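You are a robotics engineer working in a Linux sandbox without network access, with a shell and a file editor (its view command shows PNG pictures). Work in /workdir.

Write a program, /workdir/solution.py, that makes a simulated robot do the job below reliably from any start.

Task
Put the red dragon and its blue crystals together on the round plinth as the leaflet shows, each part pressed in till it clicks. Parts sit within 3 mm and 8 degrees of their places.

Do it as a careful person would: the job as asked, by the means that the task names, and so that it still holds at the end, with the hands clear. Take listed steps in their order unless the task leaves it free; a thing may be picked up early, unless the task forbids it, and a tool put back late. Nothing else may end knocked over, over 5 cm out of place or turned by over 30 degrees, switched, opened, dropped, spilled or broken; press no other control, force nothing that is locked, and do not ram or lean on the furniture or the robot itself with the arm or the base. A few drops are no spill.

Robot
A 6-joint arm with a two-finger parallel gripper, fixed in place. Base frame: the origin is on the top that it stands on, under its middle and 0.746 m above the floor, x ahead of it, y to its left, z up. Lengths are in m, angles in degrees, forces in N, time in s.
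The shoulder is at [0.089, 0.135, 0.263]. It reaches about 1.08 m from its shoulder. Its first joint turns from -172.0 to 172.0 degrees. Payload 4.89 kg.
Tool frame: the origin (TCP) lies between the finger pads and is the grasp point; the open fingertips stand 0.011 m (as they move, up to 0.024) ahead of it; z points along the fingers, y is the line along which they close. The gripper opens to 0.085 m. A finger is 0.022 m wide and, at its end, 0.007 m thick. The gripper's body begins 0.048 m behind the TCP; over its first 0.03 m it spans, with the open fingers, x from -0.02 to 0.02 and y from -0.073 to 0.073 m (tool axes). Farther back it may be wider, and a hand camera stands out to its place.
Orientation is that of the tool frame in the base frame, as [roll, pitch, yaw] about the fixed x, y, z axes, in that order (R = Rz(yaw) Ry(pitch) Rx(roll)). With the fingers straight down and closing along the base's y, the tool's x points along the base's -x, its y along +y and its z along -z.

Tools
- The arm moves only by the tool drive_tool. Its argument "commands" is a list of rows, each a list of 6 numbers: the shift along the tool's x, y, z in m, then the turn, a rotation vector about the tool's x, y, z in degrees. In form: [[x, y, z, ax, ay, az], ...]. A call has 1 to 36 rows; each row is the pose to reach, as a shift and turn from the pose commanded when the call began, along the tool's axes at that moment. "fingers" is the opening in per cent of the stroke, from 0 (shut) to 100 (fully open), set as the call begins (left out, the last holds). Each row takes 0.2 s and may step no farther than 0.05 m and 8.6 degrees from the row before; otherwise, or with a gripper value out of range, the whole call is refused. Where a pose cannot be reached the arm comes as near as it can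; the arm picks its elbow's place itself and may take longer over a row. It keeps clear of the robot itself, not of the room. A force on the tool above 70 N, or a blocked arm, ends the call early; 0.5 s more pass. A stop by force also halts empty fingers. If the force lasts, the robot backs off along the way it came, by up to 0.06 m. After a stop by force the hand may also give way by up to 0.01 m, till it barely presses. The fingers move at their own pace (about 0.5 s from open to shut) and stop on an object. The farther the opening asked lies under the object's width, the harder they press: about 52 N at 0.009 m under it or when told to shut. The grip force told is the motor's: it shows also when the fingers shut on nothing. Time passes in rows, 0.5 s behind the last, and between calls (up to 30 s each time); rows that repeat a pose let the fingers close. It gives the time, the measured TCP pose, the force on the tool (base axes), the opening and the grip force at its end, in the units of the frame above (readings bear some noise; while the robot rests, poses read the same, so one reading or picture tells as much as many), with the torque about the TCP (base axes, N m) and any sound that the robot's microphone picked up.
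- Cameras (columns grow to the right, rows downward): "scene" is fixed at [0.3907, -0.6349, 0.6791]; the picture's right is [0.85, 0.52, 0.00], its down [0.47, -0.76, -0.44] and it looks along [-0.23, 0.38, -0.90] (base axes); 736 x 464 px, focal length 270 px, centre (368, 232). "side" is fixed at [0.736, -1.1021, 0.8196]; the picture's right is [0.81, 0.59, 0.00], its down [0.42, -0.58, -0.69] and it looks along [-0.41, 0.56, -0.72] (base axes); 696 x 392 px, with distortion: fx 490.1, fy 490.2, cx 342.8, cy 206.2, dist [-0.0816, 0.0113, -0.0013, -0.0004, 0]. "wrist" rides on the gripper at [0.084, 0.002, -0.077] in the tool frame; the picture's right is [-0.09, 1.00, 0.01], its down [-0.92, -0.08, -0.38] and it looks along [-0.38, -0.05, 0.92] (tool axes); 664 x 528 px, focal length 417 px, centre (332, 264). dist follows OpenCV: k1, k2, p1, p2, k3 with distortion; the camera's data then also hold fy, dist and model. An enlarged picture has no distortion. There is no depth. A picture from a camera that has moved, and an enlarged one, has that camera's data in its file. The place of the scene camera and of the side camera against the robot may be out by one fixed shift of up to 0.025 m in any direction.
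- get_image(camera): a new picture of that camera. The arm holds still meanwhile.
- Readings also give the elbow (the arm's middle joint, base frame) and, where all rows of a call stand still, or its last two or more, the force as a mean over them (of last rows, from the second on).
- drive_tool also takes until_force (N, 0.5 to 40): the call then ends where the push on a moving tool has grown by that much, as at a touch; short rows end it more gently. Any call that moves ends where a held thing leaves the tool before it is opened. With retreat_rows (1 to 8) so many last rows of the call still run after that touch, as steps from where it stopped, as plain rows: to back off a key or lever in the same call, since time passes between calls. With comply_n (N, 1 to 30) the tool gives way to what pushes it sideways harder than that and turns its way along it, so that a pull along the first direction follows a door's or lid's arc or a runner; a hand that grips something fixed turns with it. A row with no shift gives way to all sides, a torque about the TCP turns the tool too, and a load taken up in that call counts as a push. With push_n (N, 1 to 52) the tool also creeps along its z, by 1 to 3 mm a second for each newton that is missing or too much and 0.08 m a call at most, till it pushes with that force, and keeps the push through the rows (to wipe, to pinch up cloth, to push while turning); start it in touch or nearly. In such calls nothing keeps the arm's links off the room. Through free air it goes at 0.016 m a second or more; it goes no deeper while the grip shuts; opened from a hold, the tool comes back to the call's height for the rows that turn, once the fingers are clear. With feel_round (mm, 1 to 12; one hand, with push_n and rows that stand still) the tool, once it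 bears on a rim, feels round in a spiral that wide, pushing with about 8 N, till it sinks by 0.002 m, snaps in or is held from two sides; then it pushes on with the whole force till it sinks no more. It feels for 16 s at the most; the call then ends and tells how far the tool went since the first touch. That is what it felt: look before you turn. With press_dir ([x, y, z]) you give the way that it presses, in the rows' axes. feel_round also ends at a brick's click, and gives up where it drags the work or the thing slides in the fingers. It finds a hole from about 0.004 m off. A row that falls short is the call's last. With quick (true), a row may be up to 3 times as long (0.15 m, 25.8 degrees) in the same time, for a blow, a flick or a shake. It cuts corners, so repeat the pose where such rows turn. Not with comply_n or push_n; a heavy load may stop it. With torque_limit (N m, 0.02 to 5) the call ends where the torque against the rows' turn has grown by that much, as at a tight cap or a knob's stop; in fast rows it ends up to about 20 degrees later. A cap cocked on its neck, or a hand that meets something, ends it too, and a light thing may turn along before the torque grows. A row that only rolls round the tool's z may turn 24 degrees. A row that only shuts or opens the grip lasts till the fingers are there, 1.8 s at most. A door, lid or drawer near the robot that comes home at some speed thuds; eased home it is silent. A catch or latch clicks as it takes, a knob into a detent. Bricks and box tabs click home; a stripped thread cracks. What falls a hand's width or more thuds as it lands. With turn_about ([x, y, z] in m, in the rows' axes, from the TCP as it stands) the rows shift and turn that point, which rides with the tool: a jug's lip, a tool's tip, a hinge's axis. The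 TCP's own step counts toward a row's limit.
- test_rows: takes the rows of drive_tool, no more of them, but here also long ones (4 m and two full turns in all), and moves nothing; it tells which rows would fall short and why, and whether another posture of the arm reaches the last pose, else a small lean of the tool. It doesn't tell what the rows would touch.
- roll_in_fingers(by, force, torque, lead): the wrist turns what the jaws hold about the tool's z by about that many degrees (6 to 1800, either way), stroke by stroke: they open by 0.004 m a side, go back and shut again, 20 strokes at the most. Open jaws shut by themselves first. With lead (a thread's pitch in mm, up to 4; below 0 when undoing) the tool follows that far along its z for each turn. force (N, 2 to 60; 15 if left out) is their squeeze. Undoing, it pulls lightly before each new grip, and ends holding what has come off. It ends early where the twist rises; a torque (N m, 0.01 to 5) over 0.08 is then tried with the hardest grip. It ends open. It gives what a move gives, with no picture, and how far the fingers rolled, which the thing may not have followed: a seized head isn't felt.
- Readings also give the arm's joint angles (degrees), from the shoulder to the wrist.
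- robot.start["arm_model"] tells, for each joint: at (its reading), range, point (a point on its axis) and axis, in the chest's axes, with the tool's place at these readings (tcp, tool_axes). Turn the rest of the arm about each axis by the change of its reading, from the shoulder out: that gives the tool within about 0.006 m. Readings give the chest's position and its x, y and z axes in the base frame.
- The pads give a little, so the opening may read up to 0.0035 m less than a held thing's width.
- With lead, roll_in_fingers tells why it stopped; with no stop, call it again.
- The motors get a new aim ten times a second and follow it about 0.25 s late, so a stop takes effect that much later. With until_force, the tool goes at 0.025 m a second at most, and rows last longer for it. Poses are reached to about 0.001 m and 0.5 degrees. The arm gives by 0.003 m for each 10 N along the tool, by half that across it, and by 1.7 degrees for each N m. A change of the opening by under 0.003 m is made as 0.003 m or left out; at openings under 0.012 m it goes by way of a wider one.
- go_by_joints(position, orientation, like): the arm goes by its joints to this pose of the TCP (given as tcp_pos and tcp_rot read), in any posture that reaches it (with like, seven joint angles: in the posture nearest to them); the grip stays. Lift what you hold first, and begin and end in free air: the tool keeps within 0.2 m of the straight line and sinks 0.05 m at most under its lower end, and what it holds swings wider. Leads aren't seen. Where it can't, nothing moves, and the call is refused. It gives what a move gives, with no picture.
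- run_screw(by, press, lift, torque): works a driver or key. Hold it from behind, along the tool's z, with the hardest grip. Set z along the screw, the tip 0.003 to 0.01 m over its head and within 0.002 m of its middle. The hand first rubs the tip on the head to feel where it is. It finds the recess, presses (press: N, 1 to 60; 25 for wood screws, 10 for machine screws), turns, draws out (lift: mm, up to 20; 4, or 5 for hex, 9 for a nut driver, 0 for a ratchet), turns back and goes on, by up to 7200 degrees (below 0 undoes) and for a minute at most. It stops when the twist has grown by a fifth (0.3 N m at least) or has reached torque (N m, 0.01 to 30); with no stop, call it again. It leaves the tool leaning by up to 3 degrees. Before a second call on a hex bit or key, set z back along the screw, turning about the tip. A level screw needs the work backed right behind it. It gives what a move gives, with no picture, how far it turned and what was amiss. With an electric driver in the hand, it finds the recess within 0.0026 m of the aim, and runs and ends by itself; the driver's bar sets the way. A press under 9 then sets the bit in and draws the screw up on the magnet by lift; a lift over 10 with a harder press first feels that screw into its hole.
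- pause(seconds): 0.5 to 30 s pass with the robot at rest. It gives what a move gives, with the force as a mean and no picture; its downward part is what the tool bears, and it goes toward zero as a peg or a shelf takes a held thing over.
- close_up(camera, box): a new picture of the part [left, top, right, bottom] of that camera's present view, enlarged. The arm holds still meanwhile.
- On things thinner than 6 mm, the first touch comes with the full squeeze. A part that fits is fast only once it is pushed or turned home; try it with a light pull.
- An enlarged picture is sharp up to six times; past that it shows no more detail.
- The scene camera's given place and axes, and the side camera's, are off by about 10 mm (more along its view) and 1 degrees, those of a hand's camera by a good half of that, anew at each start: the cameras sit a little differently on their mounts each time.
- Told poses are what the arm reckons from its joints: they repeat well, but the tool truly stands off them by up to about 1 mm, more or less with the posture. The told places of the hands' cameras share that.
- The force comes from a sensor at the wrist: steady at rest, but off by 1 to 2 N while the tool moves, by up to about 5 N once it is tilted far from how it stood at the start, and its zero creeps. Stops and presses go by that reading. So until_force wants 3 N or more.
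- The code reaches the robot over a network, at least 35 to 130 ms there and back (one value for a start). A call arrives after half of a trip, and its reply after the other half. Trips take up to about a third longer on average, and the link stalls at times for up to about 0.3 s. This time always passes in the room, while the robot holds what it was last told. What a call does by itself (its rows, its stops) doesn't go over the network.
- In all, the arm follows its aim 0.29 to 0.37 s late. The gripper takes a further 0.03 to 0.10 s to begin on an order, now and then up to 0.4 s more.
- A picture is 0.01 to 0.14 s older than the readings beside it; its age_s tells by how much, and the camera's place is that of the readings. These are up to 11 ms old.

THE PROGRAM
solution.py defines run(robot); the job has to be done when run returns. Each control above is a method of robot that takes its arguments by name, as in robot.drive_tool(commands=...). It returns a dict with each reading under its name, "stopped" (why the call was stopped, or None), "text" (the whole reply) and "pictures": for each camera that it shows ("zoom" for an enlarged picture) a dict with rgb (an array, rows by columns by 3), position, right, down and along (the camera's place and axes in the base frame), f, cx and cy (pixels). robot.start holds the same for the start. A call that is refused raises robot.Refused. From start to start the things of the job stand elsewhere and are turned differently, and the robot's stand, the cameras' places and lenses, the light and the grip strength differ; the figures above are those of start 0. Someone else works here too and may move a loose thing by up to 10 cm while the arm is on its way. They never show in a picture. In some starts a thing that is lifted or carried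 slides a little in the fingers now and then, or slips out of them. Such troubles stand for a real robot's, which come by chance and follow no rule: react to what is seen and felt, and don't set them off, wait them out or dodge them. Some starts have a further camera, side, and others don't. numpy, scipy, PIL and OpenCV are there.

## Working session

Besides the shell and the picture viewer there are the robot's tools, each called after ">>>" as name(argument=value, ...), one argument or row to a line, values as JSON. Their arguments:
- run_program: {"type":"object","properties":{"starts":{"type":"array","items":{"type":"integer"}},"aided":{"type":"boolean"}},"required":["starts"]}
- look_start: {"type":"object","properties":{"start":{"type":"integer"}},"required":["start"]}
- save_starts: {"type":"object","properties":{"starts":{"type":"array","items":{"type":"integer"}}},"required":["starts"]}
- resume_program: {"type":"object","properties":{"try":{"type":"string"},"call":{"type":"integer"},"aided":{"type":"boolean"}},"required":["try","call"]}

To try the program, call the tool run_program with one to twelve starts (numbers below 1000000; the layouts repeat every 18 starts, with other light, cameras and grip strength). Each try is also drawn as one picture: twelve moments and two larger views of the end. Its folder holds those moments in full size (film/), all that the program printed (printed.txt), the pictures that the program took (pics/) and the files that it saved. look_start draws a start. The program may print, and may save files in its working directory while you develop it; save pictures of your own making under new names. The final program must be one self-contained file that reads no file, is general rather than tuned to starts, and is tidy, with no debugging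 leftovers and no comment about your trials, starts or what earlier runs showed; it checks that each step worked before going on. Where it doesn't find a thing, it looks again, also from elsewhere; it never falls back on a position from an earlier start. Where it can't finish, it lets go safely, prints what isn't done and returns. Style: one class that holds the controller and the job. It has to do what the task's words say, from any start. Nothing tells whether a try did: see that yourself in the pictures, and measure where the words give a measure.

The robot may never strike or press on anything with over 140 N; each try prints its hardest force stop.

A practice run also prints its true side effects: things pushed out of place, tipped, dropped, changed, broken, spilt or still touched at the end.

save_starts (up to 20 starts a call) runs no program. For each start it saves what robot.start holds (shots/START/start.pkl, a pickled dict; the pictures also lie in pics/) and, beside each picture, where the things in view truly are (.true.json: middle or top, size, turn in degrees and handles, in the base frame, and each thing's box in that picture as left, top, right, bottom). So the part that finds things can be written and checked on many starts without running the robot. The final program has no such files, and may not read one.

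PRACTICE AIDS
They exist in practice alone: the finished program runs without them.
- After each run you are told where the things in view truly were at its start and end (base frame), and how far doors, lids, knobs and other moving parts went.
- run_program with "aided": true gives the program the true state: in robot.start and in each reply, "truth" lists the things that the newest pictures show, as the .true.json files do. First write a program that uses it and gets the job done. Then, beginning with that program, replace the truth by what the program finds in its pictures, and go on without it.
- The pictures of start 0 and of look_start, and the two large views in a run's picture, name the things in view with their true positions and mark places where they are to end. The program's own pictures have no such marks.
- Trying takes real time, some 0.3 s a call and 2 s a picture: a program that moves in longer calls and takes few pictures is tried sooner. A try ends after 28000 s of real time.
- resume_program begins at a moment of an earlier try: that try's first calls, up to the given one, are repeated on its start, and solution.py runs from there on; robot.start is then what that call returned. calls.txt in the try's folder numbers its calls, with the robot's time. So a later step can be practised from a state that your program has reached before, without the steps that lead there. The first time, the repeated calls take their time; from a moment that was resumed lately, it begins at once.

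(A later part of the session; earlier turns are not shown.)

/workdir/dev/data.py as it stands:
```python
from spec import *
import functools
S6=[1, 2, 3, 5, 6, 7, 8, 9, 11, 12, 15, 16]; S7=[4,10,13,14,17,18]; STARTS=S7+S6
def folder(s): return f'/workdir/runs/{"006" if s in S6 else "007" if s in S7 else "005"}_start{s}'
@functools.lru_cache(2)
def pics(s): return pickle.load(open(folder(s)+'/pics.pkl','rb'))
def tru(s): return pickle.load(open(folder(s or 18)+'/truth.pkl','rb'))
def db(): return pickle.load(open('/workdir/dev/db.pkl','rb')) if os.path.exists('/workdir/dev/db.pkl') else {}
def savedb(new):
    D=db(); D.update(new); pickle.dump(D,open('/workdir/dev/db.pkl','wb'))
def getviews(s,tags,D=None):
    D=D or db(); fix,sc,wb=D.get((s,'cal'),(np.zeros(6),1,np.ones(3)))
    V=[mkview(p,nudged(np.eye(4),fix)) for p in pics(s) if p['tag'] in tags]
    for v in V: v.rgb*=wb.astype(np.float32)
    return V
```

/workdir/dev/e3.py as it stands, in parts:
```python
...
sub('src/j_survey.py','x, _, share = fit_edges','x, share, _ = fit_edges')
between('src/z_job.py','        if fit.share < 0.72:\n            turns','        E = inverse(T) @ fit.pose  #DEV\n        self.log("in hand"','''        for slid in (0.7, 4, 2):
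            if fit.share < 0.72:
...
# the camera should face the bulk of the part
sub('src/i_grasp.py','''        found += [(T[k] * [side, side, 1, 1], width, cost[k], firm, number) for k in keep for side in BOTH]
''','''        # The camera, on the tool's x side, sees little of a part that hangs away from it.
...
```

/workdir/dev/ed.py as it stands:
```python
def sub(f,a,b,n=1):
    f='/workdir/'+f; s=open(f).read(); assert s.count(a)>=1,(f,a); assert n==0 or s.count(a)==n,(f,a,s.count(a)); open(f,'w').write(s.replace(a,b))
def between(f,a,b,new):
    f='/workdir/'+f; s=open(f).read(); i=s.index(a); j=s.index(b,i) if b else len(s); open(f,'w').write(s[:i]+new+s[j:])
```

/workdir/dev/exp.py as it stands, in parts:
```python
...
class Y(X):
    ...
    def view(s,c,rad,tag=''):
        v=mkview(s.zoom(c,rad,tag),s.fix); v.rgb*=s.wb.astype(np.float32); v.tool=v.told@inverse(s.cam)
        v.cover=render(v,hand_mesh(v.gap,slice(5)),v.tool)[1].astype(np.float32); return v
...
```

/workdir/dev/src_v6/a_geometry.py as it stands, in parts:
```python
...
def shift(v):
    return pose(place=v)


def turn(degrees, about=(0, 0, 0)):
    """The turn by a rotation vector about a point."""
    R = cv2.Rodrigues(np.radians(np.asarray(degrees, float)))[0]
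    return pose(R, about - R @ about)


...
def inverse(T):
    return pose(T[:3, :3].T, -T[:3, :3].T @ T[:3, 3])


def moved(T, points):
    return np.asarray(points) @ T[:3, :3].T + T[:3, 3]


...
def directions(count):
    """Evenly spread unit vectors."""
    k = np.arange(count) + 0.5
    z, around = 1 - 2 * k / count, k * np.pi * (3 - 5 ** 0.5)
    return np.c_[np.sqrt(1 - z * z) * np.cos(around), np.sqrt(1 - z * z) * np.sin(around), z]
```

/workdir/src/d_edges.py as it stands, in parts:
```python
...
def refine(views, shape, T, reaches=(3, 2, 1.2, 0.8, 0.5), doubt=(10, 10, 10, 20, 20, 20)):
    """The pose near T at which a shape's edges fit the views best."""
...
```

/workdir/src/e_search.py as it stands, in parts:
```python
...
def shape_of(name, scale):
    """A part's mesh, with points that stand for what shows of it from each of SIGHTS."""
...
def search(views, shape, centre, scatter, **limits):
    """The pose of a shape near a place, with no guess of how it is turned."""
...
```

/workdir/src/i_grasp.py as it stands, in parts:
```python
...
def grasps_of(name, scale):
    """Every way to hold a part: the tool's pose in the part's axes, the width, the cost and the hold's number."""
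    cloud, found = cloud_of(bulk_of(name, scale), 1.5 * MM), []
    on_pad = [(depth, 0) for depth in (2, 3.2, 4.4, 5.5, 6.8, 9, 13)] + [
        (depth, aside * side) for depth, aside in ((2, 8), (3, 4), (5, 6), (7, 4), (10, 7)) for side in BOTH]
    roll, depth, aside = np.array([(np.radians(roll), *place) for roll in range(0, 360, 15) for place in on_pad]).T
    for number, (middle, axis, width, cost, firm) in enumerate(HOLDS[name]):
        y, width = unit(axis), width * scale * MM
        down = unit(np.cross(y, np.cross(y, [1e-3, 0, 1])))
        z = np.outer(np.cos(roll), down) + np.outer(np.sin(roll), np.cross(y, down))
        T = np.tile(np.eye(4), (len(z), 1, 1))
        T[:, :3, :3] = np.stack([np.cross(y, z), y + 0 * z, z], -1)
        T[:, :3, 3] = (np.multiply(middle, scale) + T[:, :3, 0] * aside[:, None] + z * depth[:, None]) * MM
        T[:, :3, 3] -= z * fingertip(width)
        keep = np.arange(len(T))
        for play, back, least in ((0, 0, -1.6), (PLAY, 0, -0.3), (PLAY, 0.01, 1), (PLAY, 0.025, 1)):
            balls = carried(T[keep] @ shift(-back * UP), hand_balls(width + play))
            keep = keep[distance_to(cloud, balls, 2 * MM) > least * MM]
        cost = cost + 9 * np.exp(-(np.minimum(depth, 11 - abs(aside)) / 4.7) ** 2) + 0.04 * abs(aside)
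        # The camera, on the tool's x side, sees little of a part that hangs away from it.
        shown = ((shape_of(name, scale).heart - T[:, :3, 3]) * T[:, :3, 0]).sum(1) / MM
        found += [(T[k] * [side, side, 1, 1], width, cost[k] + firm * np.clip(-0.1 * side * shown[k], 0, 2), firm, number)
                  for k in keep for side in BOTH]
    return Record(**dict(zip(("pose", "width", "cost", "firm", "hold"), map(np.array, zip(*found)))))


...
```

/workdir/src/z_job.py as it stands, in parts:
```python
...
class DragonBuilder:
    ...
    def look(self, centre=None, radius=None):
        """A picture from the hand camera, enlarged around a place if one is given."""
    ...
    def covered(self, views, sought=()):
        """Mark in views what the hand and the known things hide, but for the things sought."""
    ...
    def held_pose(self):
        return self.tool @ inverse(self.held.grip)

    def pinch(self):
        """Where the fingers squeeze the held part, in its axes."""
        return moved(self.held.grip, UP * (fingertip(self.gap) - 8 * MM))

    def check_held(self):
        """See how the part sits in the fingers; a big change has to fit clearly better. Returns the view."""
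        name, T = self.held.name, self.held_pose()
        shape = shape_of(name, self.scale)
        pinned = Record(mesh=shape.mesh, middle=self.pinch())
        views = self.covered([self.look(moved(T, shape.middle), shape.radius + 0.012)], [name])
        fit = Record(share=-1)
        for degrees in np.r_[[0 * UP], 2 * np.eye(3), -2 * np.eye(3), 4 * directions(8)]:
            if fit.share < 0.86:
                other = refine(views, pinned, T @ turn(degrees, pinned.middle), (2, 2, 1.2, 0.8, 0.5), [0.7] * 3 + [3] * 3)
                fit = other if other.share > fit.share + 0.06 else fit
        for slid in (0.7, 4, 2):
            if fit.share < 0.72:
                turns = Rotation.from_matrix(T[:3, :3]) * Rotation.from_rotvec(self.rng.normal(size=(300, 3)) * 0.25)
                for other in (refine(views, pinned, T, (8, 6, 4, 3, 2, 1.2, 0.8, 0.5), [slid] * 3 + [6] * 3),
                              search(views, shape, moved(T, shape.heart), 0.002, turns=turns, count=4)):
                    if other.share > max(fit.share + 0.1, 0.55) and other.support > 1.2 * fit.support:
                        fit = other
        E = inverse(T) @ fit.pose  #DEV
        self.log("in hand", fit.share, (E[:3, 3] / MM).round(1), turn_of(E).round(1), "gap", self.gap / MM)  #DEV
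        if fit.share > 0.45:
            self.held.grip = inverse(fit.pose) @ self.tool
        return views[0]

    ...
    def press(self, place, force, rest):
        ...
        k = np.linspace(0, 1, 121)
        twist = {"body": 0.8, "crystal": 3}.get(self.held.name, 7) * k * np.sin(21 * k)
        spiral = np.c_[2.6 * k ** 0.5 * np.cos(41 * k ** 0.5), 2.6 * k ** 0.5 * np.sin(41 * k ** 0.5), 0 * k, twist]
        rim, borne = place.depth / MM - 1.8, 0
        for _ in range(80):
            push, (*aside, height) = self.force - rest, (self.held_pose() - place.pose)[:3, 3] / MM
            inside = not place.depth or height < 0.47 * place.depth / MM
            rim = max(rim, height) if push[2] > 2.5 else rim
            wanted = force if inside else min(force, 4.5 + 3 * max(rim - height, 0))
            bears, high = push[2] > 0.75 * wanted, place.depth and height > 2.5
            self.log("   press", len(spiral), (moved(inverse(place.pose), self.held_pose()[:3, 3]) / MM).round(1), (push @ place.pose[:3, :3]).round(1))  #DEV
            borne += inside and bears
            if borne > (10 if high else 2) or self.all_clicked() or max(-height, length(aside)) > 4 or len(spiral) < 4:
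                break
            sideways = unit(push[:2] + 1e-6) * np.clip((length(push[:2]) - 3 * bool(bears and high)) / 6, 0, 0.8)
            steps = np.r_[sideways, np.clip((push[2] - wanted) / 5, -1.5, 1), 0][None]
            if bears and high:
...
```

```bash
cd /workdir && cat dev/t37.py; cat src/d_edges.py; cat dev/build.py; cat dev/sol_dev.py
```

```text
from devjob import *
for run,n in (('043_start91',73),('043_start75',93),('043_start75',94),('041_start85',102),('037_start68',117),('043_start80',72)):
  for seed in range(3):
    v=loadview(run,n); d=offline(v.state); d.t=0; d.rng=np.random.default_rng(seed); d.look=lambda *a:v
    t=time.time(); d.check_held(); print('   ',run,n,round(time.time()-t,1))
# ---------------------------------------------------------------- fitting a mesh's edges to pictures

def redness(rgb):
    return np.log((rgb[..., 0] + 10.0) / (rgb[..., 1] + 10.0))


def blueness(rgb):
    return np.log((rgb[..., 2] + 10.0) / (rgb[..., 0] + 10.0))


def sample(image, pixels):
    pixels = np.asarray(pixels, np.float32)
    return cv2.remap(image, pixels[..., 0], pixels[..., 1], cv2.INTER_LINEAR, borderMode=cv2.BORDER_REPLICATE)


def visible_edges(view, mesh, T, most=700):
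    """Points on the edges that the mesh shows in a view, with the outward normal in the picture."""
    shown, near = render(view, mesh, T)
    patch = np.where(shown < 0, -1, mesh.patches[shown])
    inner, outer = [], []
    for step in np.eye(2, dtype=int):
        jump = abs(np.roll(near, -step, (0, 1)) - near)
        jump -= np.roll(jump, step, (0, 1)) + np.roll(jump, -step, (0, 1))
        differs = (patch != np.roll(patch, -step, (0, 1))) | (jump > 4 * MM * near * near)
        at = np.argwhere(differs[6:-6, 6:-6]) + 6
        mine = (near[tuple(at.T)] >= near[tuple((at + step).T)])[:, None]
        inner.append(np.where(mine, at, at + step))
        outer.append(np.where(mine, at + step, at))
    inner, outer = np.concatenate(inner), np.concatenate(outer)
    chosen = np.random.default_rng(0).permutation(len(inner))[:2 * most]
    inner, outer, spacing = inner[chosen], outer[chosen], max(len(inner) / (2 * most), 1)
    within, beyond, depth = patch[tuple(inner.T)], patch[tuple(outer.T)], 1 / near[tuple(inner.T)]
    window = np.argwhere(np.ones((7, 7))) - 3
    window = window[length(window) < 3.7]
    around = tuple((inner[:, None] + window).transpose(2, 0, 1))
    farther = near[around] < (1 / depth + near[tuple(outer.T)])[:, None] / 2
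    inside = (patch[around] == within[:, None]) & ~(farther & (within == beyond)[:, None])
    outside = (patch[around] == beyond[:, None]) & ~inside
    normal = (outside * 1.0 - inside) @ window
    ground = np.where(np.isin(view.colours[tuple(outer.T)], (RED, SKIN)), RED, NOTHING)
    colour = np.c_[mesh.colours[within], np.where(beyond < 0, ground, mesh.colours[beyond])]
    keep = (length(normal) > 42) & ((unit(normal) * (outer - inner)).sum(1) > 0.7) & (colour != VAGUE).all(1)
    keep &= ~(view.cover[around] * (depth[:, None] - 2 * MM) > 1).any(1)
    points = view.pose[:3, 3] + rays(view, (inner + outer)[:, ::-1] / 2) * depth[:, None]
    return Record(points=moved(np.linalg.inv(T), points)[keep], normals=unit(normal)[keep, ::-1], colours=colour[keep],
                  pixel=np.median(np.r_[depth, 0.3]) / view.f, spacing=spacing)


def match_edges(view, edges, pixels, reach):
    """Where the picture has each edge, searched along its normal, and how sure that is (0 to 1)."""
    half = int(reach) + 5
    steps = np.arange(-half, half + 1)
    line = pixels[:, None] + edges.normals[:, None] * steps[:, None]
    along = (edges.normals[:, ::-1] * [1, -1])[:, None]
    profile = sum(sample(view.rgb, line + along * k) for k in (-1.5, 0, 1.5)) / 3
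    slope = length(ndimage.gaussian_filter1d(profile, 1.0, 1, order=1))

    def fall(feature):
        return -5 * ndimage.gaussian_filter1d(feature, 2.0, 1, order=1)

    score = slope / (slope + 5)
    for colour, feature in ((RED, redness(profile) / 0.2), (BLUE, blueness(profile) / 0.3),
                            (HOLE, -np.log(profile.sum(2) + 20) / 0.1)):
        side = (edges.colours == colour) @ [1, -1]
        if colour == RED:
            side = side * ~np.isin(edges.colours, (SKIN, HOLE)).any(1)
        score *= np.where(side[:, None] == 0, 1, np.clip(fall(feature) * side[:, None], 0.03, 1))
    peak = (slope >= np.roll(slope, 1, 1)) & (slope > np.roll(slope, -1, 1)) & (abs(steps) <= reach + 1)
    best = (score * peak / (1 + (steps / reach) ** 2)).argmax(1).clip(1, 2 * half - 1)
    row = np.arange(len(best))
    a, b, c = (slope[row, best + k] for k in (-1, 0, 1))
    offset = steps[best] + np.clip(0.5 * (c - a) / np.maximum(2 * b - a - c, 1e-6), -1, 1)
    return pixels + edges.normals * offset[:, None], np.clip((score * peak)[row, best] * 2.2 - 0.3, 0, 1)


def fit_edges(views, mesh, placed, doubt, reaches):
    """Refine the unknowns x of placed(x, k), the mesh's transform into the axes of view k.

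    doubt holds each unknown's standard deviation about zero, reaches the search widths in mm.
    Returns x, and the share and the length in pixels of the edges that are where they should be."""
    x, prior = np.zeros(len(doubt)), np.diag(1.0 / np.square(doubt))
    for stage, reach in enumerate(reaches):
        if stage % 2 == 0:
            edges = [visible_edges(view, mesh, view.pose @ placed(x, k)) for k, view in enumerate(views)]
        terms = []
        for k, (view, edge) in enumerate(zip(views, edges)):
            if len(edge.points) < 20:
                continue
            pixels = np.array([to_pixels(view, moved(placed(x + d, k), edge.points))
                               for d in np.eye(len(x) + 1, len(x), -1) * 1e-3])
            width = max(2.5, reach * MM / edge.pixel)
            found, sure = match_edges(view, edge, pixels[0], width)
            terms.append((((pixels[1:] - pixels[0]) * edge.normals).sum(2).T / 1e-3,
                          ((found - pixels[0]) * edge.normals).sum(1), sure,
                          *np.outer([width, max(1.0, 0.3 * MM / edge.pixel), edge.spacing], np.ones(len(sure)))))
        if not terms:
            return x, 0.0, 0.0
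        slopes, misses, sure, width, close, spacing = map(np.concatenate, zip(*terms))
        step = np.zeros(len(x))
        for softness in (0.6, 0.4, 0.25, 0.25):
            weight = 0.1 * sure / (1 + ((misses - slopes @ step) / (softness * width)) ** 2) / close ** 2
            normal = slopes.T @ (slopes * weight[:, None]) + prior
            step = np.linalg.solve(normal, slopes.T @ (weight * misses) - prior @ x)
        x = x + step
    matched = (sure > 0.15) & (abs(misses - slopes @ step) < close)
    return x, matched.mean(), matched @ spacing


def refine(views, shape, T, reaches=(3, 2, 1.2, 0.8, 0.5), doubt=(10, 10, 10, 20, 20, 20)):
    """The pose near T at which a shape's edges fit the views best."""
    cameras = [inverse(view.pose) for view in views]
    x, share, support = fit_edges(
        views, shape.mesh,
        lambda x, k: shift(np.r_[x[6 + 2 * k:][:2], 0] * MM) @ cameras[k] @ nudged(T, x, shape.middle),
        np.r_[doubt, np.repeat([view.doubt for view in views], 2)], reaches)
    return Record(pose=nudged(T, x, shape.middle), share=share, support=support)
import glob,re
doc='''"""Assemble the red dragon and its blue crystals on the round plinth.

The hand camera is calibrated on the plinth; each part is then found by fitting a model of it to pictures, turned upright
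by as many regrasps as it needs, and pressed into its seat till it clicks. Every step is checked by sight, touch or sound.
"""
'''
parts=[]
for f in sorted(glob.glob('/workdir/src/[a-z]_*.py')):
    parts.append(''.join(l for l in open(f) if not l.rstrip().endswith('#DEV')).strip('\n'))
txt=doc+'\n\n\n'.join(parts)+'\n'
compile(txt,'solution.py','exec')
assert 'self.log' not in txt and 'DEV' not in txt
open('/workdir/solution.py','w').write(txt)
print(len(txt.split('\n')),'lines; longest',max(map(len,txt.split('\n'))))
import sys,resource; sys.path.insert(0,'/workdir/dev')
from devjob import *
def run(robot):
    sys.stdout,out=open('log.txt','w'),sys.stdout
    try: Dbg(Count(robot)).run()
    except Exception: traceback.print_exc(file=sys.stdout)
    sys.stdout.flush(); sys.stdout=out; L=open('log.txt').readlines()
    print(L[-1][:150].strip(),'| setbacks',sum('SETBACK' in l for l in L),'MB',resource.getrusage(0).ru_maxrss//1000,'cpu',round(time.process_time()))
```

```bash
cd /workdir/dev && python3 t37.py | paste - - | cut -c1-200; cat ed.py; cat devjob.py
```

```text
[0s p73] in hand 0.58 [-0.5 -0. -0.4] [-1.1 1.7 0.5] gap 12.4	    043_start91 73 1.9
[0s p73] in hand 0.58 [-0.5 -0. -0.4] [-1.1 1.7 0.5] gap 12.4	    043_start91 73 1.5
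[0s p73] in hand 0.58 [-0.5 -0. -0.4] [-1.1 1.7 0.5] gap 12.4	    043_start91 73 1.5
[0s p93] in hand 0.78 [-0. 0.8 -7. ] [-0.4 0.3 0. ] gap 18.1	    043_start75 93 1.5
[0s p93] in hand 0.78 [-0.1 0.9 -7.1] [-0.3 0.4 0. ] gap 18.1	    043_start75 93 1.3
[0s p93] in hand 0.56 [ 0.5 -3.4 0.3] [ 3.7 -1.8 -6.7] gap 18.1	    043_start75 93 1.8
[0s p94] in hand 0.83 [-1.1 3.5 -7. ] [-4.4 1.6 6.2] gap 18.1	    043_start75 94 1.0
[0s p94] in hand 0.82 [-1.1 3.6 -7.1] [-4.3 1.5 6.2] gap 18.1	    043_start75 94 1.0
[0s p94] in hand 0.52 [0.8 0.2 0.2] [ 0.1 -2.8 -1.3] gap 18.1	    043_start75 94 1.7
[0s p102] in hand 0.7 [-18.3 -4.4 -3. ] [-8.9 -2.3 -7.8] gap 7.7	    041_start85 102 2.1
[0s p102] in hand 0.71 [-18.3 -4.4 -3. ] [-8.9 -2.3 -7.8] gap 7.7	    041_start85 102 1.8
[0s p102] in hand 0.68 [-17.6 -4.2 -2.5] [-9.1 -3.5 -8. ] gap 7.7	    041_start85 102 1.9
[0s p117] in hand 0.61 [ 8.9 0.5 -6.6] [ 8.6 9.4 14.8] gap 8.8	    037_start68 117 1.8
[0s p117] in hand 0.85 [ 9.6 1.3 -6.1] [ 8.4 6.3 12.3] gap 8.8	    037_start68 117 0.7
[0s p117] in hand 0.41 [ 0.2 -0.4 0.3] [-0.2 -0.2 0. ] gap 8.8	    037_start68 117 1.6
[0s p72] in hand 0.59 [ 2.9 -2.6 -0. ] [-3. -0.3 2.3] gap 6.4	    043_start80 72 2.0
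[0s p72] in hand 0.59 [ 2.9 -2.6 -0. ] [-3. -0.3 2.3] gap 6.4	    043_start80 72 1.7
[0s p72] in hand 0.59 [ 2.9 -2.6 -0. ] [-3. -0.3 2.3] gap 6.4	    043_start80 72 1.7
def sub(f,a,b,n=1):
    f='/workdir/'+f; s=open(f).read(); assert s.count(a)>=1,(f,a); assert n==0 or s.count(a)==n,(f,a,s.count(a)); open(f,'w').write(s.replace(a,b))
def between(f,a,b,new):
    f='/workdir/'+f; s=open(f).read(); i=s.index(a); j=s.index(b,i) if b else len(s); open(f,'w').write(s[:i]+new+s[j:])
from data import *
import traceback
class Dbg(DragonBuilder):
    n=0; tag=''
    def read(s,r):
        s.t=r.get('t'); s.reply=r; super().read(r)
    def log(s,*a):
        print(f'[{s.t:.0f}s p{s.n}]',' '.join(' '.join(str(np.round(x,3) if isinstance(x,np.ndarray) else round(float(x),2) if isinstance(x,(float,np.floating)) else x) for x in a).split()),flush=True)
    def note(s,r,o):
        why=r['stopped'] or ' '.join(l for l in r['text'].split('\n') if 'out of reach' in l)
        if why and o.get('until_force',10)>=10: s.log('stopped',r['tcp_pos'],r['tcp_rot'],r['wrist_force'],r['moment'],str(why)[:200])
        for l in r['text'].split('\n'):
            if 'heard' in l: s.log(l,r['wrist_force'])
    def keep(s,v):
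        tr=getattr(s.robot,'truth',None) or []; old=s.__dict__.setdefault('tr',{})
        for t in tr:
            n=t['name']; c=np.array(t['centre']); L=old.setdefault(n,[])
            if not s.held and all(length(c-x)>0.004 for x in L[-(2 if 'wing' in n else 1):]):
                if len(L)>=(2 if 'wing' in n else 1) and not ('wing' in n and any(length(c-x)<0.004 for x in L)): s.log('TRUE',n,L[-1],'->',c,t['yaw'],t.get('tilt'))
                L.append(c)
        v.truth=tr
        os.makedirs('views',exist_ok=True); s.n+=1; v.n=s.n
        pickle.dump(dict(vars(v),rgb=v.rgb.astype(np.uint8),cover=None,tag=s.tag,state=s.state()),open(f'views/{s.n:03d}.pkl','wb'))
    def state(s): return {k:v for k,v in vars(s).items() if k not in('robot','lens','reply','log')}
def loadview(folder,n,state=None):
    v=Record(**pickle.load(open(f'/workdir/runs/{folder}/views/{n:03d}.pkl','rb'))); st=state or v.state
    v.rgb=v.rgb.astype(np.float32)*st['white']; v.pose=nudged(v.told,st['camera_error'])
    v.cover=render(v,hand_mesh(v.gap,slice(5)),v.tool)[1].astype(np.float32); v.colours=(v.cover<0)*0; return v
def offline(state):
    d=Dbg.__new__(Dbg); d.rng=np.random.default_rng(3); d.__dict__.update(state); return d
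def startno(): return int(os.getcwd().split('start')[-1])
NM={'wing':'right wing','wing2':'left wing'}
def from_db(s):
    D=db(); d=Dbg.__new__(Dbg); d.rng=np.random.default_rng(3); d.t=0; d.scale=D[s,'cal'][1]; d.table=D[s,'plinth'][2,3]; d.sizes={'stand':1.0}; d.mounted=[]; d.held=None; d.failures={n:[] for n in SEATS}; d.gap=0.085
    d.poses={'stand':np.eye(4),**{NM.get(n,n):D[s,n] for n in ['plinth','crystal','body','tail','wing','wing2','neck','head'] if (s,n) in D}}
    yaw=heading(d.poses['left wing'][:3,3]-d.poses['right wing'][:3,3])
    for w,r in zip(WINGS,RACKS): d.poses[r]=level([*d.poses[w][:2,3],d.table],yaw)
    t=tru(s).get('leaflet')
    d.poses['leaflet'],d.sizes['leaflet']=D[s,'leaflet'] if (s,'leaflet') in D else (level(t['centre'][:2]+[d.table],t['yaw']),t['size'][0]/.424) if t else (d.poses[RACKS[0]]@shift([.19,.25,0]),1.0)
    d.footprints=np.array([d.poses[n][:3,3] for n in SEATS if n in d.poses]); return d
class Count:
    def __init__(s,r): s.r=r; s.calls=0; s.truth=None; s.start=r.start; s.Refused=r.Refused
    def __getattr__(s,k):
        def f(**kw):
            s.calls+=1; r=getattr(s.r,k)(**kw); s.truth=r.get('truth'); return r
        return f
def _cp(s,name):
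    pickle.dump(dict(s.state(),lens=s.lens),open(f'state_{name.replace(" ","_")}.pkl','wb')); s.log('=== checkpoint',name,'call',s.robot.calls); s.tag=name
    if name==getattr(s,'stop_at',None): raise RuntimeError('dev stop')
Dbg.checkpoint=_cp
def loadstate(folder,name):
    d=offline(pickle.load(open(f'/workdir/runs/{folder}/state_{name.replace(" ","_")}.pkl','rb'))); d.stop_at=None; d.pressed=[]; d.clicks=len(d.mounted); return d
def resumed(robot,folder,name):
    d=loadstate(folder,name); d.robot=Count(robot); d.read(robot.start); return d
```

```bash
cd /workdir/dev && cat > /tmp/e1.py <<'EOF'
import sys; sys.path.insert(0,'/workdir/dev')
from ed import *
sub('src/i_grasp.py',"np.clip(-0.1 * side * shown[k], 0, 2), firm, number)","np.clip(-0.15 * side * shown[k] - 1.8, 0, 2), firm, number)")
sub('src/i_grasp.py','''        found += [(T[k] * [side, side, 1, 1], width, cost[k] + firm * np.clip(-0.15 * side * shown[k] - 1.8, 0, 2), firm, number)
                  for k in keep for side in BOTH]
''','''        for side in BOTH:
            blind = firm * np.clip(-0.15 * side * shown - 1.8, 0, 2)
            found += [(T[k] * [side, side, 1, 1], width, cost[k] + blind[k], firm, number) for k in keep]
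''')
between('src/z_job.py','    def check_held(self):','        E = inverse(T) @ fit.pose  #DEV','''    def slid_fits(self, views, shape, pinned):
        """Fits of the held part from where it may have slid or turned to between the pads."""
        T = self.held_pose()
        for slid, far in ((0.7, 5), (4, 10), (2, 15)):
            yield refine(views, pinned, T, (8, 6, 4, 3, 2, 1.2, 0.8, 0.5), [slid] * 3 + [6] * 3)
            turns = Rotation.from_matrix(T[:3, :3]) * Rotation.from_rotvec(self.rng.normal(size=(300, 3)) * 0.25)
            yield search(views, shape, moved(T, shape.heart), 0.002, turns=turns, count=4)
            for way in np.radians(range(0, 360, 45)):
                start = shift(self.tool[:3, :3] @ [np.cos(way), 0, np.sin(way)] * far * MM) @ T
                yield refine(views, pinned, start, (4, 3, 2, 1.2, 0.8, 0.5), [2] * 3 + [6] * 3)

    def check_held(self):
        """See how the part sits in the fingers; a big change has to fit clearly better. Returns the view."""
        name, T = self.held.name, self.held_pose()
        shape = shape_of(name, self.scale)
        pinned = Record(mesh=shape.mesh, middle=self.pinch())
        views = self.covered([self.look(moved(T, shape.middle), shape.radius + 0.012)], [name])
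        near = Record(share=-1)
        for degrees in np.r_[[0 * UP], 2 * np.eye(3), -2 * np.eye(3), 4 * directions(8)]:
            if near.share < 0.86:
                other = refine(views, pinned, T @ turn(degrees, pinned.middle), (2, 2, 1.2, 0.8, 0.5), [0.7] * 3 + [3] * 3)
                near = other if other.share > near.share + 0.06 else near
        fit = near
        for other in self.slid_fits(views, shape, pinned) if near.share < 0.72 else ():
            if other.share > max(near.share + 0.1, fit.share, 0.55) and other.support > 1.2 * near.support:
                fit = other
            if fit.share > 0.8:
                break
''')
EOF
python3 /tmp/e1.py && python3 t37.py | paste - - | cut -c1-200
```

```text
[0s p73] in hand 0.58 [-0.5 -0. -0.4] [-1.1 1.7 0.5] gap 12.4	    043_start91 73 2.8
[0s p73] in hand 0.58 [-0.5 -0. -0.4] [-1.1 1.7 0.5] gap 12.4	    043_start91 73 2.4
[0s p73] in hand 0.58 [-0.5 -0. -0.4] [-1.1 1.7 0.5] gap 12.4	    043_start91 73 2.5
[0s p93] in hand 0.78 [-0.1 0.9 -7.2] [-0.3 0.4 0. ] gap 18.1	    043_start75 93 3.1
[0s p93] in hand 0.78 [-0.1 0.9 -7.2] [-0.3 0.4 0. ] gap 18.1	    043_start75 93 3.0
[0s p93] in hand 0.78 [-0.1 0.9 -7.2] [-0.3 0.4 0. ] gap 18.1	    043_start75 93 2.9
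[0s p94] in hand 0.83 [-1.1 3.5 -7. ] [-4.4 1.6 6.2] gap 18.1	    043_start75 94 1.0
[0s p94] in hand 0.82 [-1.1 3.6 -7.1] [-4.3 1.5 6.2] gap 18.1	    043_start75 94 1.0
[0s p94] in hand 0.74 [-1.5 5. -8.5] [-3.4 1.7 6. ] gap 18.1	    043_start75 94 2.9
[0s p102] in hand 0.7 [-18.3 -4.4 -3. ] [-8.9 -2.3 -7.8] gap 7.7	    041_start85 102 3.4
[0s p102] in hand 0.71 [-18.3 -4.4 -3. ] [-8.9 -2.3 -7.8] gap 7.7	    041_start85 102 3.2
[0s p102] in hand 0.68 [-17.6 -4.2 -2.5] [-9.1 -3.5 -8. ] gap 7.7	    041_start85 102 3.3
[0s p117] in hand 0.61 [ 8.9 0.5 -6.6] [ 8.6 9.4 14.8] gap 8.8	    037_start68 117 3.1
[0s p117] in hand 0.85 [ 9.6 1.3 -6.1] [ 8.4 6.3 12.3] gap 8.8	    037_start68 117 0.9
[0s p117] in hand 0.41 [ 0.2 -0.4 0.3] [-0.2 -0.2 0. ] gap 8.8	    037_start68 117 2.8
[0s p72] in hand 0.6 [ 2.4 -2.7 -0.5] [-3. -0.5 2.5] gap 6.4	    043_start80 72 3.2
[0s p72] in hand 0.6 [ 2.4 -2.7 -0.5] [-3. -0.5 2.5] gap 6.4	    043_start80 72 2.9
[0s p72] in hand 0.6 [ 2.4 -2.7 -0.5] [-3. -0.5 2.5] gap 6.4	    043_start80 72 2.9
```

```bash
cd /workdir/dev && cat lg.sh; for d in ../runs/043_start*; do b=$(basename $d); echo "== $b"; ./lg.sh $b "strokes (1[5-9]|2[0-9]|3|40)[0-9 ]" | cut -c1-200; done
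```

```text
#!/bin/bash
# compact log: press lines are summarised
python3 - "$@" <<'PY'
import sys,re,numpy as np
pat=sys.argv[2] if len(sys.argv)>2 else '.'
P=[]
def flush():
    global P
    if P:
        a=np.array([[float(x) for x in re.findall(r'-?\d+\.?\d*',l.split('press')[1])] for l in P])
        l=f"    press n{len(a)} strokes {int(121-a[-1,0])//3} h {a[0,3]}->{a[-1,3]} xy {a[-1,1:3]} maxlat {np.hypot(a[:,4],a[:,5]).max():.1f} maxz {a[:,6].max()}"
        if re.search(pat,l): print(l)
    P=[]
for l in open(f'/workdir/runs/{sys.argv[1]}/log.txt'):
    if '] press ' in l: P.append(l); continue
    if 'heard' not in l: flush()
    if re.search(pat,l): print(l.rstrip()[:170])
flush()
PY
== 043_start100
    press n22 strokes 3 h 8.9->-0.4 xy [ 0.2 -1.5] maxlat 4.4 maxz 28.7
== 043_start101
== 043_start103
    press n39 strokes 23 h 10.4->-0.2 xy [-0.  -0.8] maxlat 6.8 maxz 24.7
== 043_start104
    press n31 strokes 17 h 8.6->0.2 xy [-0.4 -0.2] maxlat 6.3 maxz 20.9
== 043_start75
    press n37 strokes 23 h 8.6->2.5 xy [1.7 0.9] maxlat 5.1 maxz 9.4
    press n43 strokes 30 h 16.2->14.7 xy [-3.7  3.9] maxlat 6.8 maxz 8.7
    press n53 strokes 40 h 14.5->14.5 xy [3.6 0.3] maxlat 7.3 maxz 7.6
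    press n52 strokes 40 h 14.5->14.5 xy [ 1.2 -2.9] maxlat 7.6 maxz 7.4
    press n54 strokes 39 h 9.6->4.2 xy [3.9 1.4] maxlat 7.8 maxz 11.8
    press n36 strokes 24 h 11.5->6.8 xy [ 3.9 -1.3] maxlat 7.7 maxz 12.0
    press n53 strokes 19 h 15.4->-4.2 xy [2.9 0.7] maxlat 6.7 maxz 10.0
    press n58 strokes 40 h 11.1->3.1 xy [1.6 1. ] maxlat 5.8 maxz 10.9
    press n17 strokes 3 h 8.4->0.5 xy [0.1 1.7] maxlat 2.7 maxz 7.8
== 043_start80
== 043_start90
== 043_start91
    press n52 strokes 40 h 7.6->6.9 xy [-2.6  0.3] maxlat 7.2 maxz 9.7
    press n53 strokes 40 h 7.8->7.5 xy [ 2.7 -1.4] maxlat 3.0 maxz 7.2
    press n49 strokes 40 h 8.3->8.3 xy [0.8 0.7] maxlat 5.8 maxz 8.5
    press n53 strokes 40 h 8.0->8.5 xy [-1.4  1.4] maxlat 6.9 maxz 9.0
== 043_start92
    press n33 strokes 18 h 9.6->1.2 xy [ 2.  -0.8] maxlat 5.7 maxz 10.4
== 043_start94
== 043_start95
    press n33 strokes 18 h 8.8->0.2 xy [-0.2 -0.5] maxlat 6.7 maxz 18.9
== 043_start97
    press n46 strokes 32 h 9.0->-0.2 xy [0.4 0.5] maxlat 6.4 maxz 23.0
```

```bash
cd /workdir/runs && tail -62 043_start97/log.txt | cut -c1-120; grep -n "checkpoint\|in hole\|SETBACK\|carried\|grasp " 043_start91/log.txt | cut -c1-140 | head -70
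```

```text
[797s p112] plinth check 0.72 doubted []
[803s p114] locate head 0.88 [0.001 2.197] up [-0. 0.02 1. ]
[803s p114] plan head 9.39 ['plinth'] () False
[810s p114] grasp 0 z [ 0. -0.26 -0.97] tilt 14.0
[810s p115] pregrasp 0.89 [ 0.3 0. -0.1]
[814s p115] gripped 22.4 22.61 [ 0.4 -1.5 -0.2]
[817s p116] in hand 0.8 [ 0.3 0.1 -0.1] [-0.5 -0.3 -0.2] gap 22.4
[825s p116] carried to plinth 0.1 up [ 0. -0. 1.] tilt 15.0
[826s p117] in hand 0.76 [-0. 0.1 0.1] [ 0.8 -0.9 -0.1] gap 22.4
[826s p117] aim 0.64 [-0.1 0. 0. ] -0.21
[831s p117] press 121 [0.7 0.5 9. ] [0.6 0.9 0. ]
[832s p117] press 121 [0.7 0.5 8.5] [0.2 0.7 1.7]
[832s p117] press 121 [0.6 0.4 8.2] [-0. 0.4 2.8]
[833s p117] press 121 [0.6 0.4 8.2] [0.3 0.4 2.9]
[834s p117] press 121 [0.5 0.4 8.1] [-0.1 0.4 3.5]
[835s p117] press 121 [0.5 0.4 8.1] [-0.3 0.1 3.6]
[836s p117] press 118 [0.6 0.9 7.7] [-1.2 -2.1 3.6]
[837s p117] press 118 [0.6 0.7 7.7] [-0.7 -0.2 3.2]
[838s p117] press 118 [0.6 0.7 7.5] [-0.9 -0.1 5.4]
[839s p117] press 115 [0.5 0.5 7.4] [0.1 2.2 5. ]
[840s p117] press 115 [0.5 0.6 7.4] [ 1.1 -0.7 5. ]
[841s p117] press 115 [0.6 0.8 6.9] [-1. -0.5 6.9]
[842s p117] press 112 [0.7 0.7 6.8] [-0.8 -0.2 7.7]
[844s p117] press 109 [0.8 0.9 6.7] [-2.8 -2.4 7.9]
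[845s p117] press 106 [0.5 0.8 6.6] [ 0.9 -1.4 7.5]
[846s p117] press 103 [0.6 0.6 6.5] [-0.2 2.2 7.9]
[847s p117] press 100 [0.8 0.4 6.3] [-4.3 1.1 8.8]
[848s p117] press 97 [0.8 0.6 6.3] [-3.1 -2.8 8.2]
[850s p117] press 94 [0.6 0.7 6.4] [-1.3 -4.2 10.2]
[851s p117] press 91 [0.4 0.6 6.4] [ 1.6 -2. 9.6]
[852s p117] press 88 [0.4 0.5 6.3] [1.1 1.9 9.4]
[854s p117] press 85 [0.5 0.4 6.3] [-1.5 3.4 10. ]
[855s p117] press 82 [0.7 0.4 6.2] [-3.9 4.2 10.7]
[856s p117] press 79 [0.8 0.6 6.2] [-3.7 -2.3 10.5]
[857s p117] press 76 [0.7 0.6 6.2] [-1.3 -3.7 10.1]
[859s p117] press 73 [0.5 0.7 6.2] [ 1. -4.2 9.5]
[860s p117] press 70 [0.4 0.7 6.2] [ 2.1 -2.3 8.6]
[861s p117] press 67 [0.3 0.6 6.2] [3.3 0.9 8.6]
[862s p117] press 64 [0.7 0.7 5.9] [ 1.2 5. 11.4]
[864s p117] press 61 [0.7 0.5 5.3] [-1.7 3.4 10.5]
[865s p117] press 58 [0.7 0.4 5. ] [-4.3 3.6 12.3]
[866s p117] press 55 [0.8 0.7 4.9] [-3.6 -2.7 13.1]
[867s p117] press 52 [0.7 0.7 4.9] [-1.7 -4.1 12.7]
[869s p117] press 49 [0.6 0.8 4.9] [ 0.3 -4.9 11.9]
[870s p117] press 46 [0.6 0.9 4.8] [ 2.4 -5.9 13.5]
[871s p117] press 43 [0.4 0.7 4.8] [ 4.9 -0.7 12.5]
[872s p117] press 40 [0.4 0.4 4.9] [ 3.5 3. 12.8]
[874s p117] press 37 [0.4 0.5 4.9] [ 3. 3.6 12.9]
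[875s p117] press 34 [0.7 0.4 4.6] [-2.8 5.4 16.6]
[876s p117] press 31 [0.8 0.3 4.5] [-2.2 5.8 14.3]
[877s p117] press 28 [0.9 0.6 4.5] [-6.2 1. 15.7]
[879s p117] press 25 [0.8 0.7 4.3] [-5. -2.9 15.3]
[880s p117] press 25 [0.7 0.5 4. ] [-3.6 -1.9 18.8]
[880s p117] press 25 [0.5 0.5 3.8] [-3.7 -2.1 21. ]
[881s p117] press 25 [0.5 0.4 3.4] [-3.2 0.2 23. ]
[881s p117] heard: snap [-0.4, -0.5, 18.3]
[882s p117] press 25 [ 0.4 0.5 -0.2] [-0.3 0.6 18.1]
[890s p117] TRUE dragon head [ 0.305 -0.235 0.028] -> [ 0.401 -0.441 0.134] -61.0 1
[893s p119] locate head 0.88 [0.001 1.317] up [-0.01 -0.01 1. ]
[893s p119] plinth after 0.63 [ 0.1 -0.4 -0. ]
[893s p119] SEATED head 7 [0.1 0.1 0. ] [-0.6 0.7 0.8]
The dragon and its crystals are in their places.
19:[131s p27] === checkpoint crystal call 84
23:[154s p30] grasp 1 z [ 0. -0.97 -0.26] tilt 14.0
24:[154s p31] pregrasp 0.95 [-0. -0.1 -0.1]
27:[170s p32] carried to plinth 3.15 up [0. 0. 1.] tilt 74.0
42:[194s p35] === checkpoint body call 127
46:[215s p38] grasp 1 z [-0.87 0. -0.5 ] tilt 39.0
47:[215s p39] pregrasp 0.85 [ 0.4 -0.3 0.3]
50:[232s p40] carried to table 4.82 up [0. 0. 1.] tilt 60.0
62:[260s p44] grasp 0 z [ 0. -0.26 -0.97] tilt 15.0
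63:[260s p45] pregrasp 0.84 [-0. 0. -0.2]
66:[277s p46] carried to plinth 0.09 up [0. 0. 1.] tilt 15.0
88:[312s p49] === checkpoint tail call 216
92:[338s p52] grasp 39 z [-1. 0. 0.] tilt 39.0
93:[338s p53] pregrasp 0.89 [ 0.2 -0. -0. ]
96:[352s p54] carried to table 17.89 up [ 0.96 -0.26 0.1 ] tilt 17.0
107:[382s p58] grasp 27 z [-0.63 -0.17 -0.76] tilt 51.0
108:[382s p59] pregrasp 0.85 [0.2 0.1 0.2]
111:[397s p60] carried to plinth 4.81 up [0. 0. 1.] tilt 38.0
137:[426s p62] in hole [1.3 1.1 2.4] [-1.2 0.7 -0.2]
144:[449s p65] grasp 0 z [ 0. -0.26 -0.97] tilt 15.0
145:[449s p66] pregrasp 0.93 [ 0.1 0.1 -0. ]
162:[476s p68] === checkpoint right wing call 339
166:[499s p71] grasp 0 z [-0. 0. -1.] tilt 2.0
167:[499s p72] pregrasp 0.89 [ 0.4 0.1 -0.1]
170:[511s p73] carried to plinth 0.07 up [0. 0. 1.] tilt 4.0
226:[593s p75] carried to right rack 4.24 up [0. 0. 1.] tilt 5.0
283:[673s p77] carried to right rack 4.24 up [0. 0. 1.] tilt 7.0
336:[747s p79] carried to right rack 4.24 up [0. 0. 1.] tilt 6.0
393:[827s p81] carried to plinth 5.07 up [0. 0. 1.] tilt 5.0
419:[864s p84] === checkpoint left wing call 650
423:[889s p87] grasp 0 z [ 0.26 0. -0.97] tilt 13.0
424:[889s p88] pregrasp 0.87 [0.3 0.1 0.1]
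427:[902s p89] carried to plinth 0.08 up [0. 0. 1.] tilt 14.0
444:[935s p92] === checkpoint neck call 701
448:[958s p95] grasp 3 z [-0.97 0.07 -0.25] tilt 20.0
449:[958s p96] pregrasp 0.94 [ 0.3 0. -0.2]
452:[973s p97] carried to left rack 7.58 up [0. 0. 1.] tilt 76.0
474:[998s p99] in hole [0.3 1.3 0.6] [-0.2 -0.1 0.1]
478:[1021s p102] grasp 0 z [ 0. 0.26 -0.97] tilt 15.0
479:[1021s p103] pregrasp 0.99 [0.1 0.1 0.1]
482:[1041s p104] carried to plinth 0.09 up [0. 0. 1.] tilt 16.0
498:[1068s p107] === checkpoint head call 796
502:[1094s p110] grasp 19 z [-0.69 -0.69 -0.21] tilt 41.0
503:[1094s p111] pregrasp 0.91 [-0.2 0.2 0.4]
506:[1106s p112] carried to table 22.77 up [0.94 0.19 0.27] tilt 38.0
515:[1135s p116] grasp 16 z [-0.46 -0.5 -0.73] tilt 44.0
516:[1135s p117] pregrasp 0.94 [-0.1 -0. 0. ]
519:[1150s p118] carried to right rack 13.53 up [0. 0. 1.] tilt 48.0
549:[1183s p120] in hole [0.3 1.2 0.8] [-0. 0.4 -0.9]
554:[1203s p123] grasp 0 z [ 0. 0. -1.] tilt 1.0
555:[1203s p124] pregrasp 0.88 [ 0.1 0.2 -0. ]
558:[1224s p125] carried to plinth 0.08 up [0. 0. 1.] tilt 1.0
```

```bash
cd /workdir/dev && cat > /tmp/e2.py <<'EOF'
import sys; sys.path.insert(0,'/workdir/dev')
from ed import *
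sub('src/z_job.py',"min(force, 4.5 + 3 * max(rim - height, 0))","min(force, 4.5 + 3.7 * max(rim - height, 0) ** 1.3)")
EOF
python3 /tmp/e2.py; cat f2.sh; sed -n 166,235p ../runs/043_start91/log.txt | cut -c1-120
```

```text
#!/bin/bash
# two processes over the given seeds
a=(); b=(); i=0; h=$(( ($#+1)/2 )); for s in "$@"; do if (( i<h )); then a+=($s); else b+=($s); fi; i=$((i+1)); done
cd /workdir/dev; timeout ${TMO:-560} python3 fake.py "${a[@]}" > /tmp/a.txt 2>&1 & timeout ${TMO:-560} python3 fake.py "${b[@]}" > /tmp/b.txt 2>&1; wait
[499s p71] grasp 0 z [-0. 0. -1.] tilt 2.0
[499s p72] pregrasp 0.89 [ 0.4 0.1 -0.1]
[503s p72] gripped 12.4 11.75 [ 1.6 1.1 -0.2]
[505s p73] in hand 0.69 [-0.9 -0.1 -1.6] [-4. -1.4 23.6] gap 12.4
[511s p73] carried to plinth 0.07 up [0. 0. 1.] tilt 4.0
[513s p74] in hand 0.56 [ 0.3 -0.1 0.1] [-0.4 -0.3 -0.8] gap 12.1
[513s p74] aim 0.81 [ 0.3 -0.1 -0.1] 0.03
[518s p74] press 121 [0. 0.1 7.6] [-0. 0.3 0.9]
[519s p74] press 121 [0.1 0.2 7.6] [0.4 0.6 3.1]
[520s p74] press 121 [0. 0.1 7.6] [0.4 0.4 3.2]
[520s p74] press 121 [0. 0.1 7.6] [0.5 0.6 2.8]
[521s p74] press 121 [-0. 0.1 7.6] [ 1.7 -1.1 5.4]
[523s p74] press 118 [-0.1 0.1 7.6] [1.5 0.7 5.3]
[524s p74] press 115 [0. 0.3 7.6] [-0.7 -2. 4.6]
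[525s p74] press 112 [-0.2 0.6 7.6] [ 1.5 -1.9 5.3]
[526s p74] press 109 [-0.2 0.5 7.6] [0.9 0.5 5.1]
[528s p74] press 106 [-0.1 0.5 7.6] [-1.2 0. 4.4]
[529s p74] press 103 [-0.1 0.7 7.6] [-0.4 -2.1 4.3]
[530s p74] press 100 [-0.5 1.1 7.7] [ 1.6 -1.8 4.8]
[532s p74] press 97 [-0.6 1. 7.6] [2. 0.8 5.5]
[533s p74] press 94 [-0.7 0.3 7.5] [0.1 1.5 5. ]
[534s p74] press 91 [-0.2 -0.1 7.3] [-3.9 -1. 3.7]
[535s p74] press 91 [-0.2 -0.1 7.4] [-2.4 -0.8 4.7]
[537s p74] press 88 [0. 0.6 7.4] [-0.9 -1.9 4.2]
[538s p74] press 85 [0.1 0.9 7.4] [ 2.2 -1.2 7.6]
[539s p74] press 82 [-2.1 1.4 7.6] [0.9 0.3 5.4]
[540s p74] press 79 [-1.9 0.1 7.3] [-0.5 1.9 4.1]
[541s p74] press 79 [-1.9 0.1 7.3] [0.6 1.6 4.6]
[543s p74] press 76 [-1.7 -0.5 7.2] [-1.5 0.6 4.1]
[544s p74] press 76 [-1.7 -0.6 7.1] [1.1 2. 6.4]
[545s p74] press 73 [-1.2 -0.3 7.2] [-2.4 0.4 6.1]
[546s p74] press 70 [-0.2 0.1 7.1] [-2.5 -1.6 6.5]
[548s p74] press 67 [-0.3 0.2 7. ] [-0.3 -2.3 6.9]
[549s p74] press 64 [-0.5 1.9 7.5] [ 1.6 -1.8 6.9]
[550s p74] press 61 [-1.2 2.2 7.4] [ 3.2 -0.3 8.1]
[552s p74] press 58 [-2.4 2.3 7.5] [1.5 1.3 4.7]
[553s p74] press 55 [-2.3 1.5 7.5] [3.8 3.3 5.7]
[554s p74] press 52 [-2.2 -0.1 7.3] [1.9 1. 4.4]
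[555s p74] press 49 [-1.4 -0.9 6.6] [-2.4 -0.3 4. ]
[556s p74] press 49 [-1.4 -0.9 6.6] [0.8 0.7 4.3]
[557s p74] press 49 [-1.4 -0.9 6.6] [-0.6 0.5 6.5]
[558s p74] press 46 [-1.3 -1. 6.6] [-3.4 -0.6 5.6]
[559s p74] press 46 [-1.3 -0.9 6.6] [-1.2 0.8 9. ]
[561s p74] press 43 [-1.2 -0.8 6.5] [-2.4 -2.5 7.6]
[562s p74] press 40 [-1.3 -0.6 6.7] [-1.2 -4.9 7.3]
[563s p74] press 37 [-1.3 -0.5 6.7] [ 1.4 -6.1 8. ]
[565s p74] press 34 [-2.1 -0. 6.7] [ 2.6 -4.1 9.7]
[566s p74] press 31 [-2.3 0.1 6.9] [ 3.5 -3.8 6.6]
[567s p74] press 28 [-3.5 0.2 6.7] [4.3 0.3 7.3]
[569s p74] press 25 [-3.3 0.1 6.7] [1.9 3.4 7.1]
[570s p74] press 22 [-3.2 -0. 7. ] [0.1 6.7 9.6]
[571s p74] press 19 [-3.1 -0.1 7.1] [-1.6 7. 6.6]
[572s p74] press 16 [-2.6 -0.3 6.9] [-4.8 2.7 6.1]
[574s p74] press 13 [-2.4 -0.7 7.1] [-5.7 -1. 4.3]
[575s p74] press 13 [-2.4 -0.6 7.1] [-3.9 0.4 7.7]
[576s p74] press 10 [-2.2 -0.2 7.1] [-4.3 -1.9 5.7]
[577s p74] press 7 [-2.6 0.1 6.9] [-2.5 -4. 5.3]
[579s p74] press 4 [-2.5 0.2 6.9] [-1.6 -6. 7.7]
[580s p74] press 1 [-2.6 0.3 6.9] [ 1.9 -5.4 8.7]
[585s p75] in hand 0.61 [ 1.6 -0.5 -0.3] [-0.4 -1.9 -1.3] gap 12.1
[593s p75] carried to right rack 4.24 up [0. 0. 1.] tilt 5.0
[595s p76] in hand 0.54 [ 0.2 0.4 -0.3] [1.4 0. 0.9] gap 12.1
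[595s p76] aim 0.92 [ 0.4 0.2 -0.1] -0.07
[600s p76] press 121 [0.2 0.2 7.8] [ 0.7 -0.1 -0.1]
[601s p76] press 121 [0.2 0.3 7.8] [ 0.4 -0.7 2.4]
[602s p76] press 121 [0.2 0.3 7.8] [ 0.2 -0.4 2.5]
[602s p76] press 121 [0.1 0.2 7.8] [ 0.1 -1. 4.6]
[604s p76] press 118 [0.1 0.4 7.8] [ 0.2 -1. 4.3]
[605s p76] press 115 [0.5 0.1 7.8] [-0.6 0.5 3.8]
[606s p76] press 112 [1.1 0.7 7.5] [ 0.4 -0.8 4.6]
```

```bash
cd /workdir/dev && time ./f2.sh 0 1 2 3 4 5 6 7 8 9 10 11 12 13 14 15 16 17 2>&1 | tail -30
```

```text
real	8m48.291s
user	16m48.397s
sys	0m10.678s
```

```bash
cd /workdir/dev && cat /tmp/a.txt /tmp/b.txt | cut -c1-220 | tail -60
```

```text
0  |cr h3T h1P |bo h1(5)T h0P |ta h27R h0P |ri h0P |le h0P |ne h0P |he h17R h0P | noroute 0 setb 0 35s
1  |cr h1(2)P |bo h1(3)T h0P |ta h39(2)T h27P h0p |ri h0P |le h0P |ne h3(3)R h0P |he h18R h0P | noroute 0 setb 0 53s
2  |cr h8(3)T h1P |bo h1(4)T h0P |ta h5(4)T h26P h0p |ri h0P |le h0P |ne h3R h0P |he h17R h0P | noroute 0 setb 0 79s
3  |cr h8(2)T h1P |bo h2T h1(4)T h0P |ta h34(3)T h26P h0p |ri h0P |le h0P |ne h3R h0P |he h15R h0P | noroute 0 setb 0 72s
4  |cr lh0R h3T h1P |bo h1(3)T h0P |ta h27P h0p |ri h0P |le h0P |ne h1(3)R h0P |he h16R h0P | noroute 0 setb 0 41s
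5  |cr h1(5)P |bo h1(3)T h0P |ta h26R h0(5)P |ri h0P |le h0P |ne h10R h0P |he h18R h0P | noroute 0 setb 0 42s
6  |cr h3P |bo h2T h1(5)P h0p |ta h8P h0p |ri h0P |le h0P |ne h0T h0P |he h15R h0P | noroute 0 setb 0 47s
7  |cr h3P |bo h2T h1(4)P h0p |ta h7R h10P h0p |ri h0P |le h0P |ne h10R h0P |he h17R h0P | noroute 0 setb 0 62s
8  |cr h2T h3T h1P |bo h1(3)T h0P |ta hh16T h16(5)P h0p |ri h0P |le h11R h0P |ne h3(5)R h0P |he h15R h0P | noroute 0 setb 0 61s
9  |cr h1(2)P |bo h1(3)T h0P |ta h39(5)T h26P h0p |ri h0P |le h0P |ne h1(3)R h0P |he h18R h0P | noroute 0 setb 0 62s
10  |cr h0T h1(3)P |bo h2T h1(4)P h0p |ta h16(5)P h0p |ri h0P |le h0P |ne h3(5)R h0P |he h16R h0P | noroute 0 setb 0 64s
11  |cr h3(3)P |bo h2T h1(4)T h0P |ta h38(5)T h39(2)T h16(5)P h0p |ri h0P |le h0P |ne h3R h0P |he h16R h0P | noroute 0 setb 0 51s
12  |cr h0T h1(3)P |bo h2T h1T h0P |ta h39(3)T h26P h0p |ri h0P |le h0P |ne h3R h0P |he h16R h0P | noroute 0 setb 0 53s
13  |cr h10(2)T h1P |bo h2T h1(5)T h0P |ta h5(4)T h27P h0p |ri h0P |le h0P |ne h3T h1(4)R h0P |he h18R h0P | noroute 2 setb 0 78s
14  |cr h3T h1P |bo h2T h1(4)P h0p |ta h32(5)R h0P |ri h0P |le h0P |ne h3T h1(5)R h0P |he h17R h0P | noroute 0 setb 0 61s
15  |cr h1T h3P |bo h2T h1(5)T h0P |ta h16P h0p |ri h0P |le h0(5)P |ne h3T h1(5)R h0P |he h16R h0P | noroute 0 setb 0 61s
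16  |cr h3(3)P |bo h2T h1(4)P h0p |ta h16(3)P h0p |ri h0P |le h0P |ne h1(2)R h0P |he h16R h0P | noroute 0 setb 0 45s
17  |cr h10(2)P h3p |bo h2T h1(4)P h0p |ta h26P h0p |ri h0P |le h0P |ne h1(5)R h0P |he h16R h0P | noroute 0 setb 0 43s
```

```bash
cd /workdir && cp -r src dev/src_v7 && cp dev/sol_dev.py solution.py && df -h /workdir | tail -1
```

```text
/dev/vda        252G   28G   54G  34% /
```

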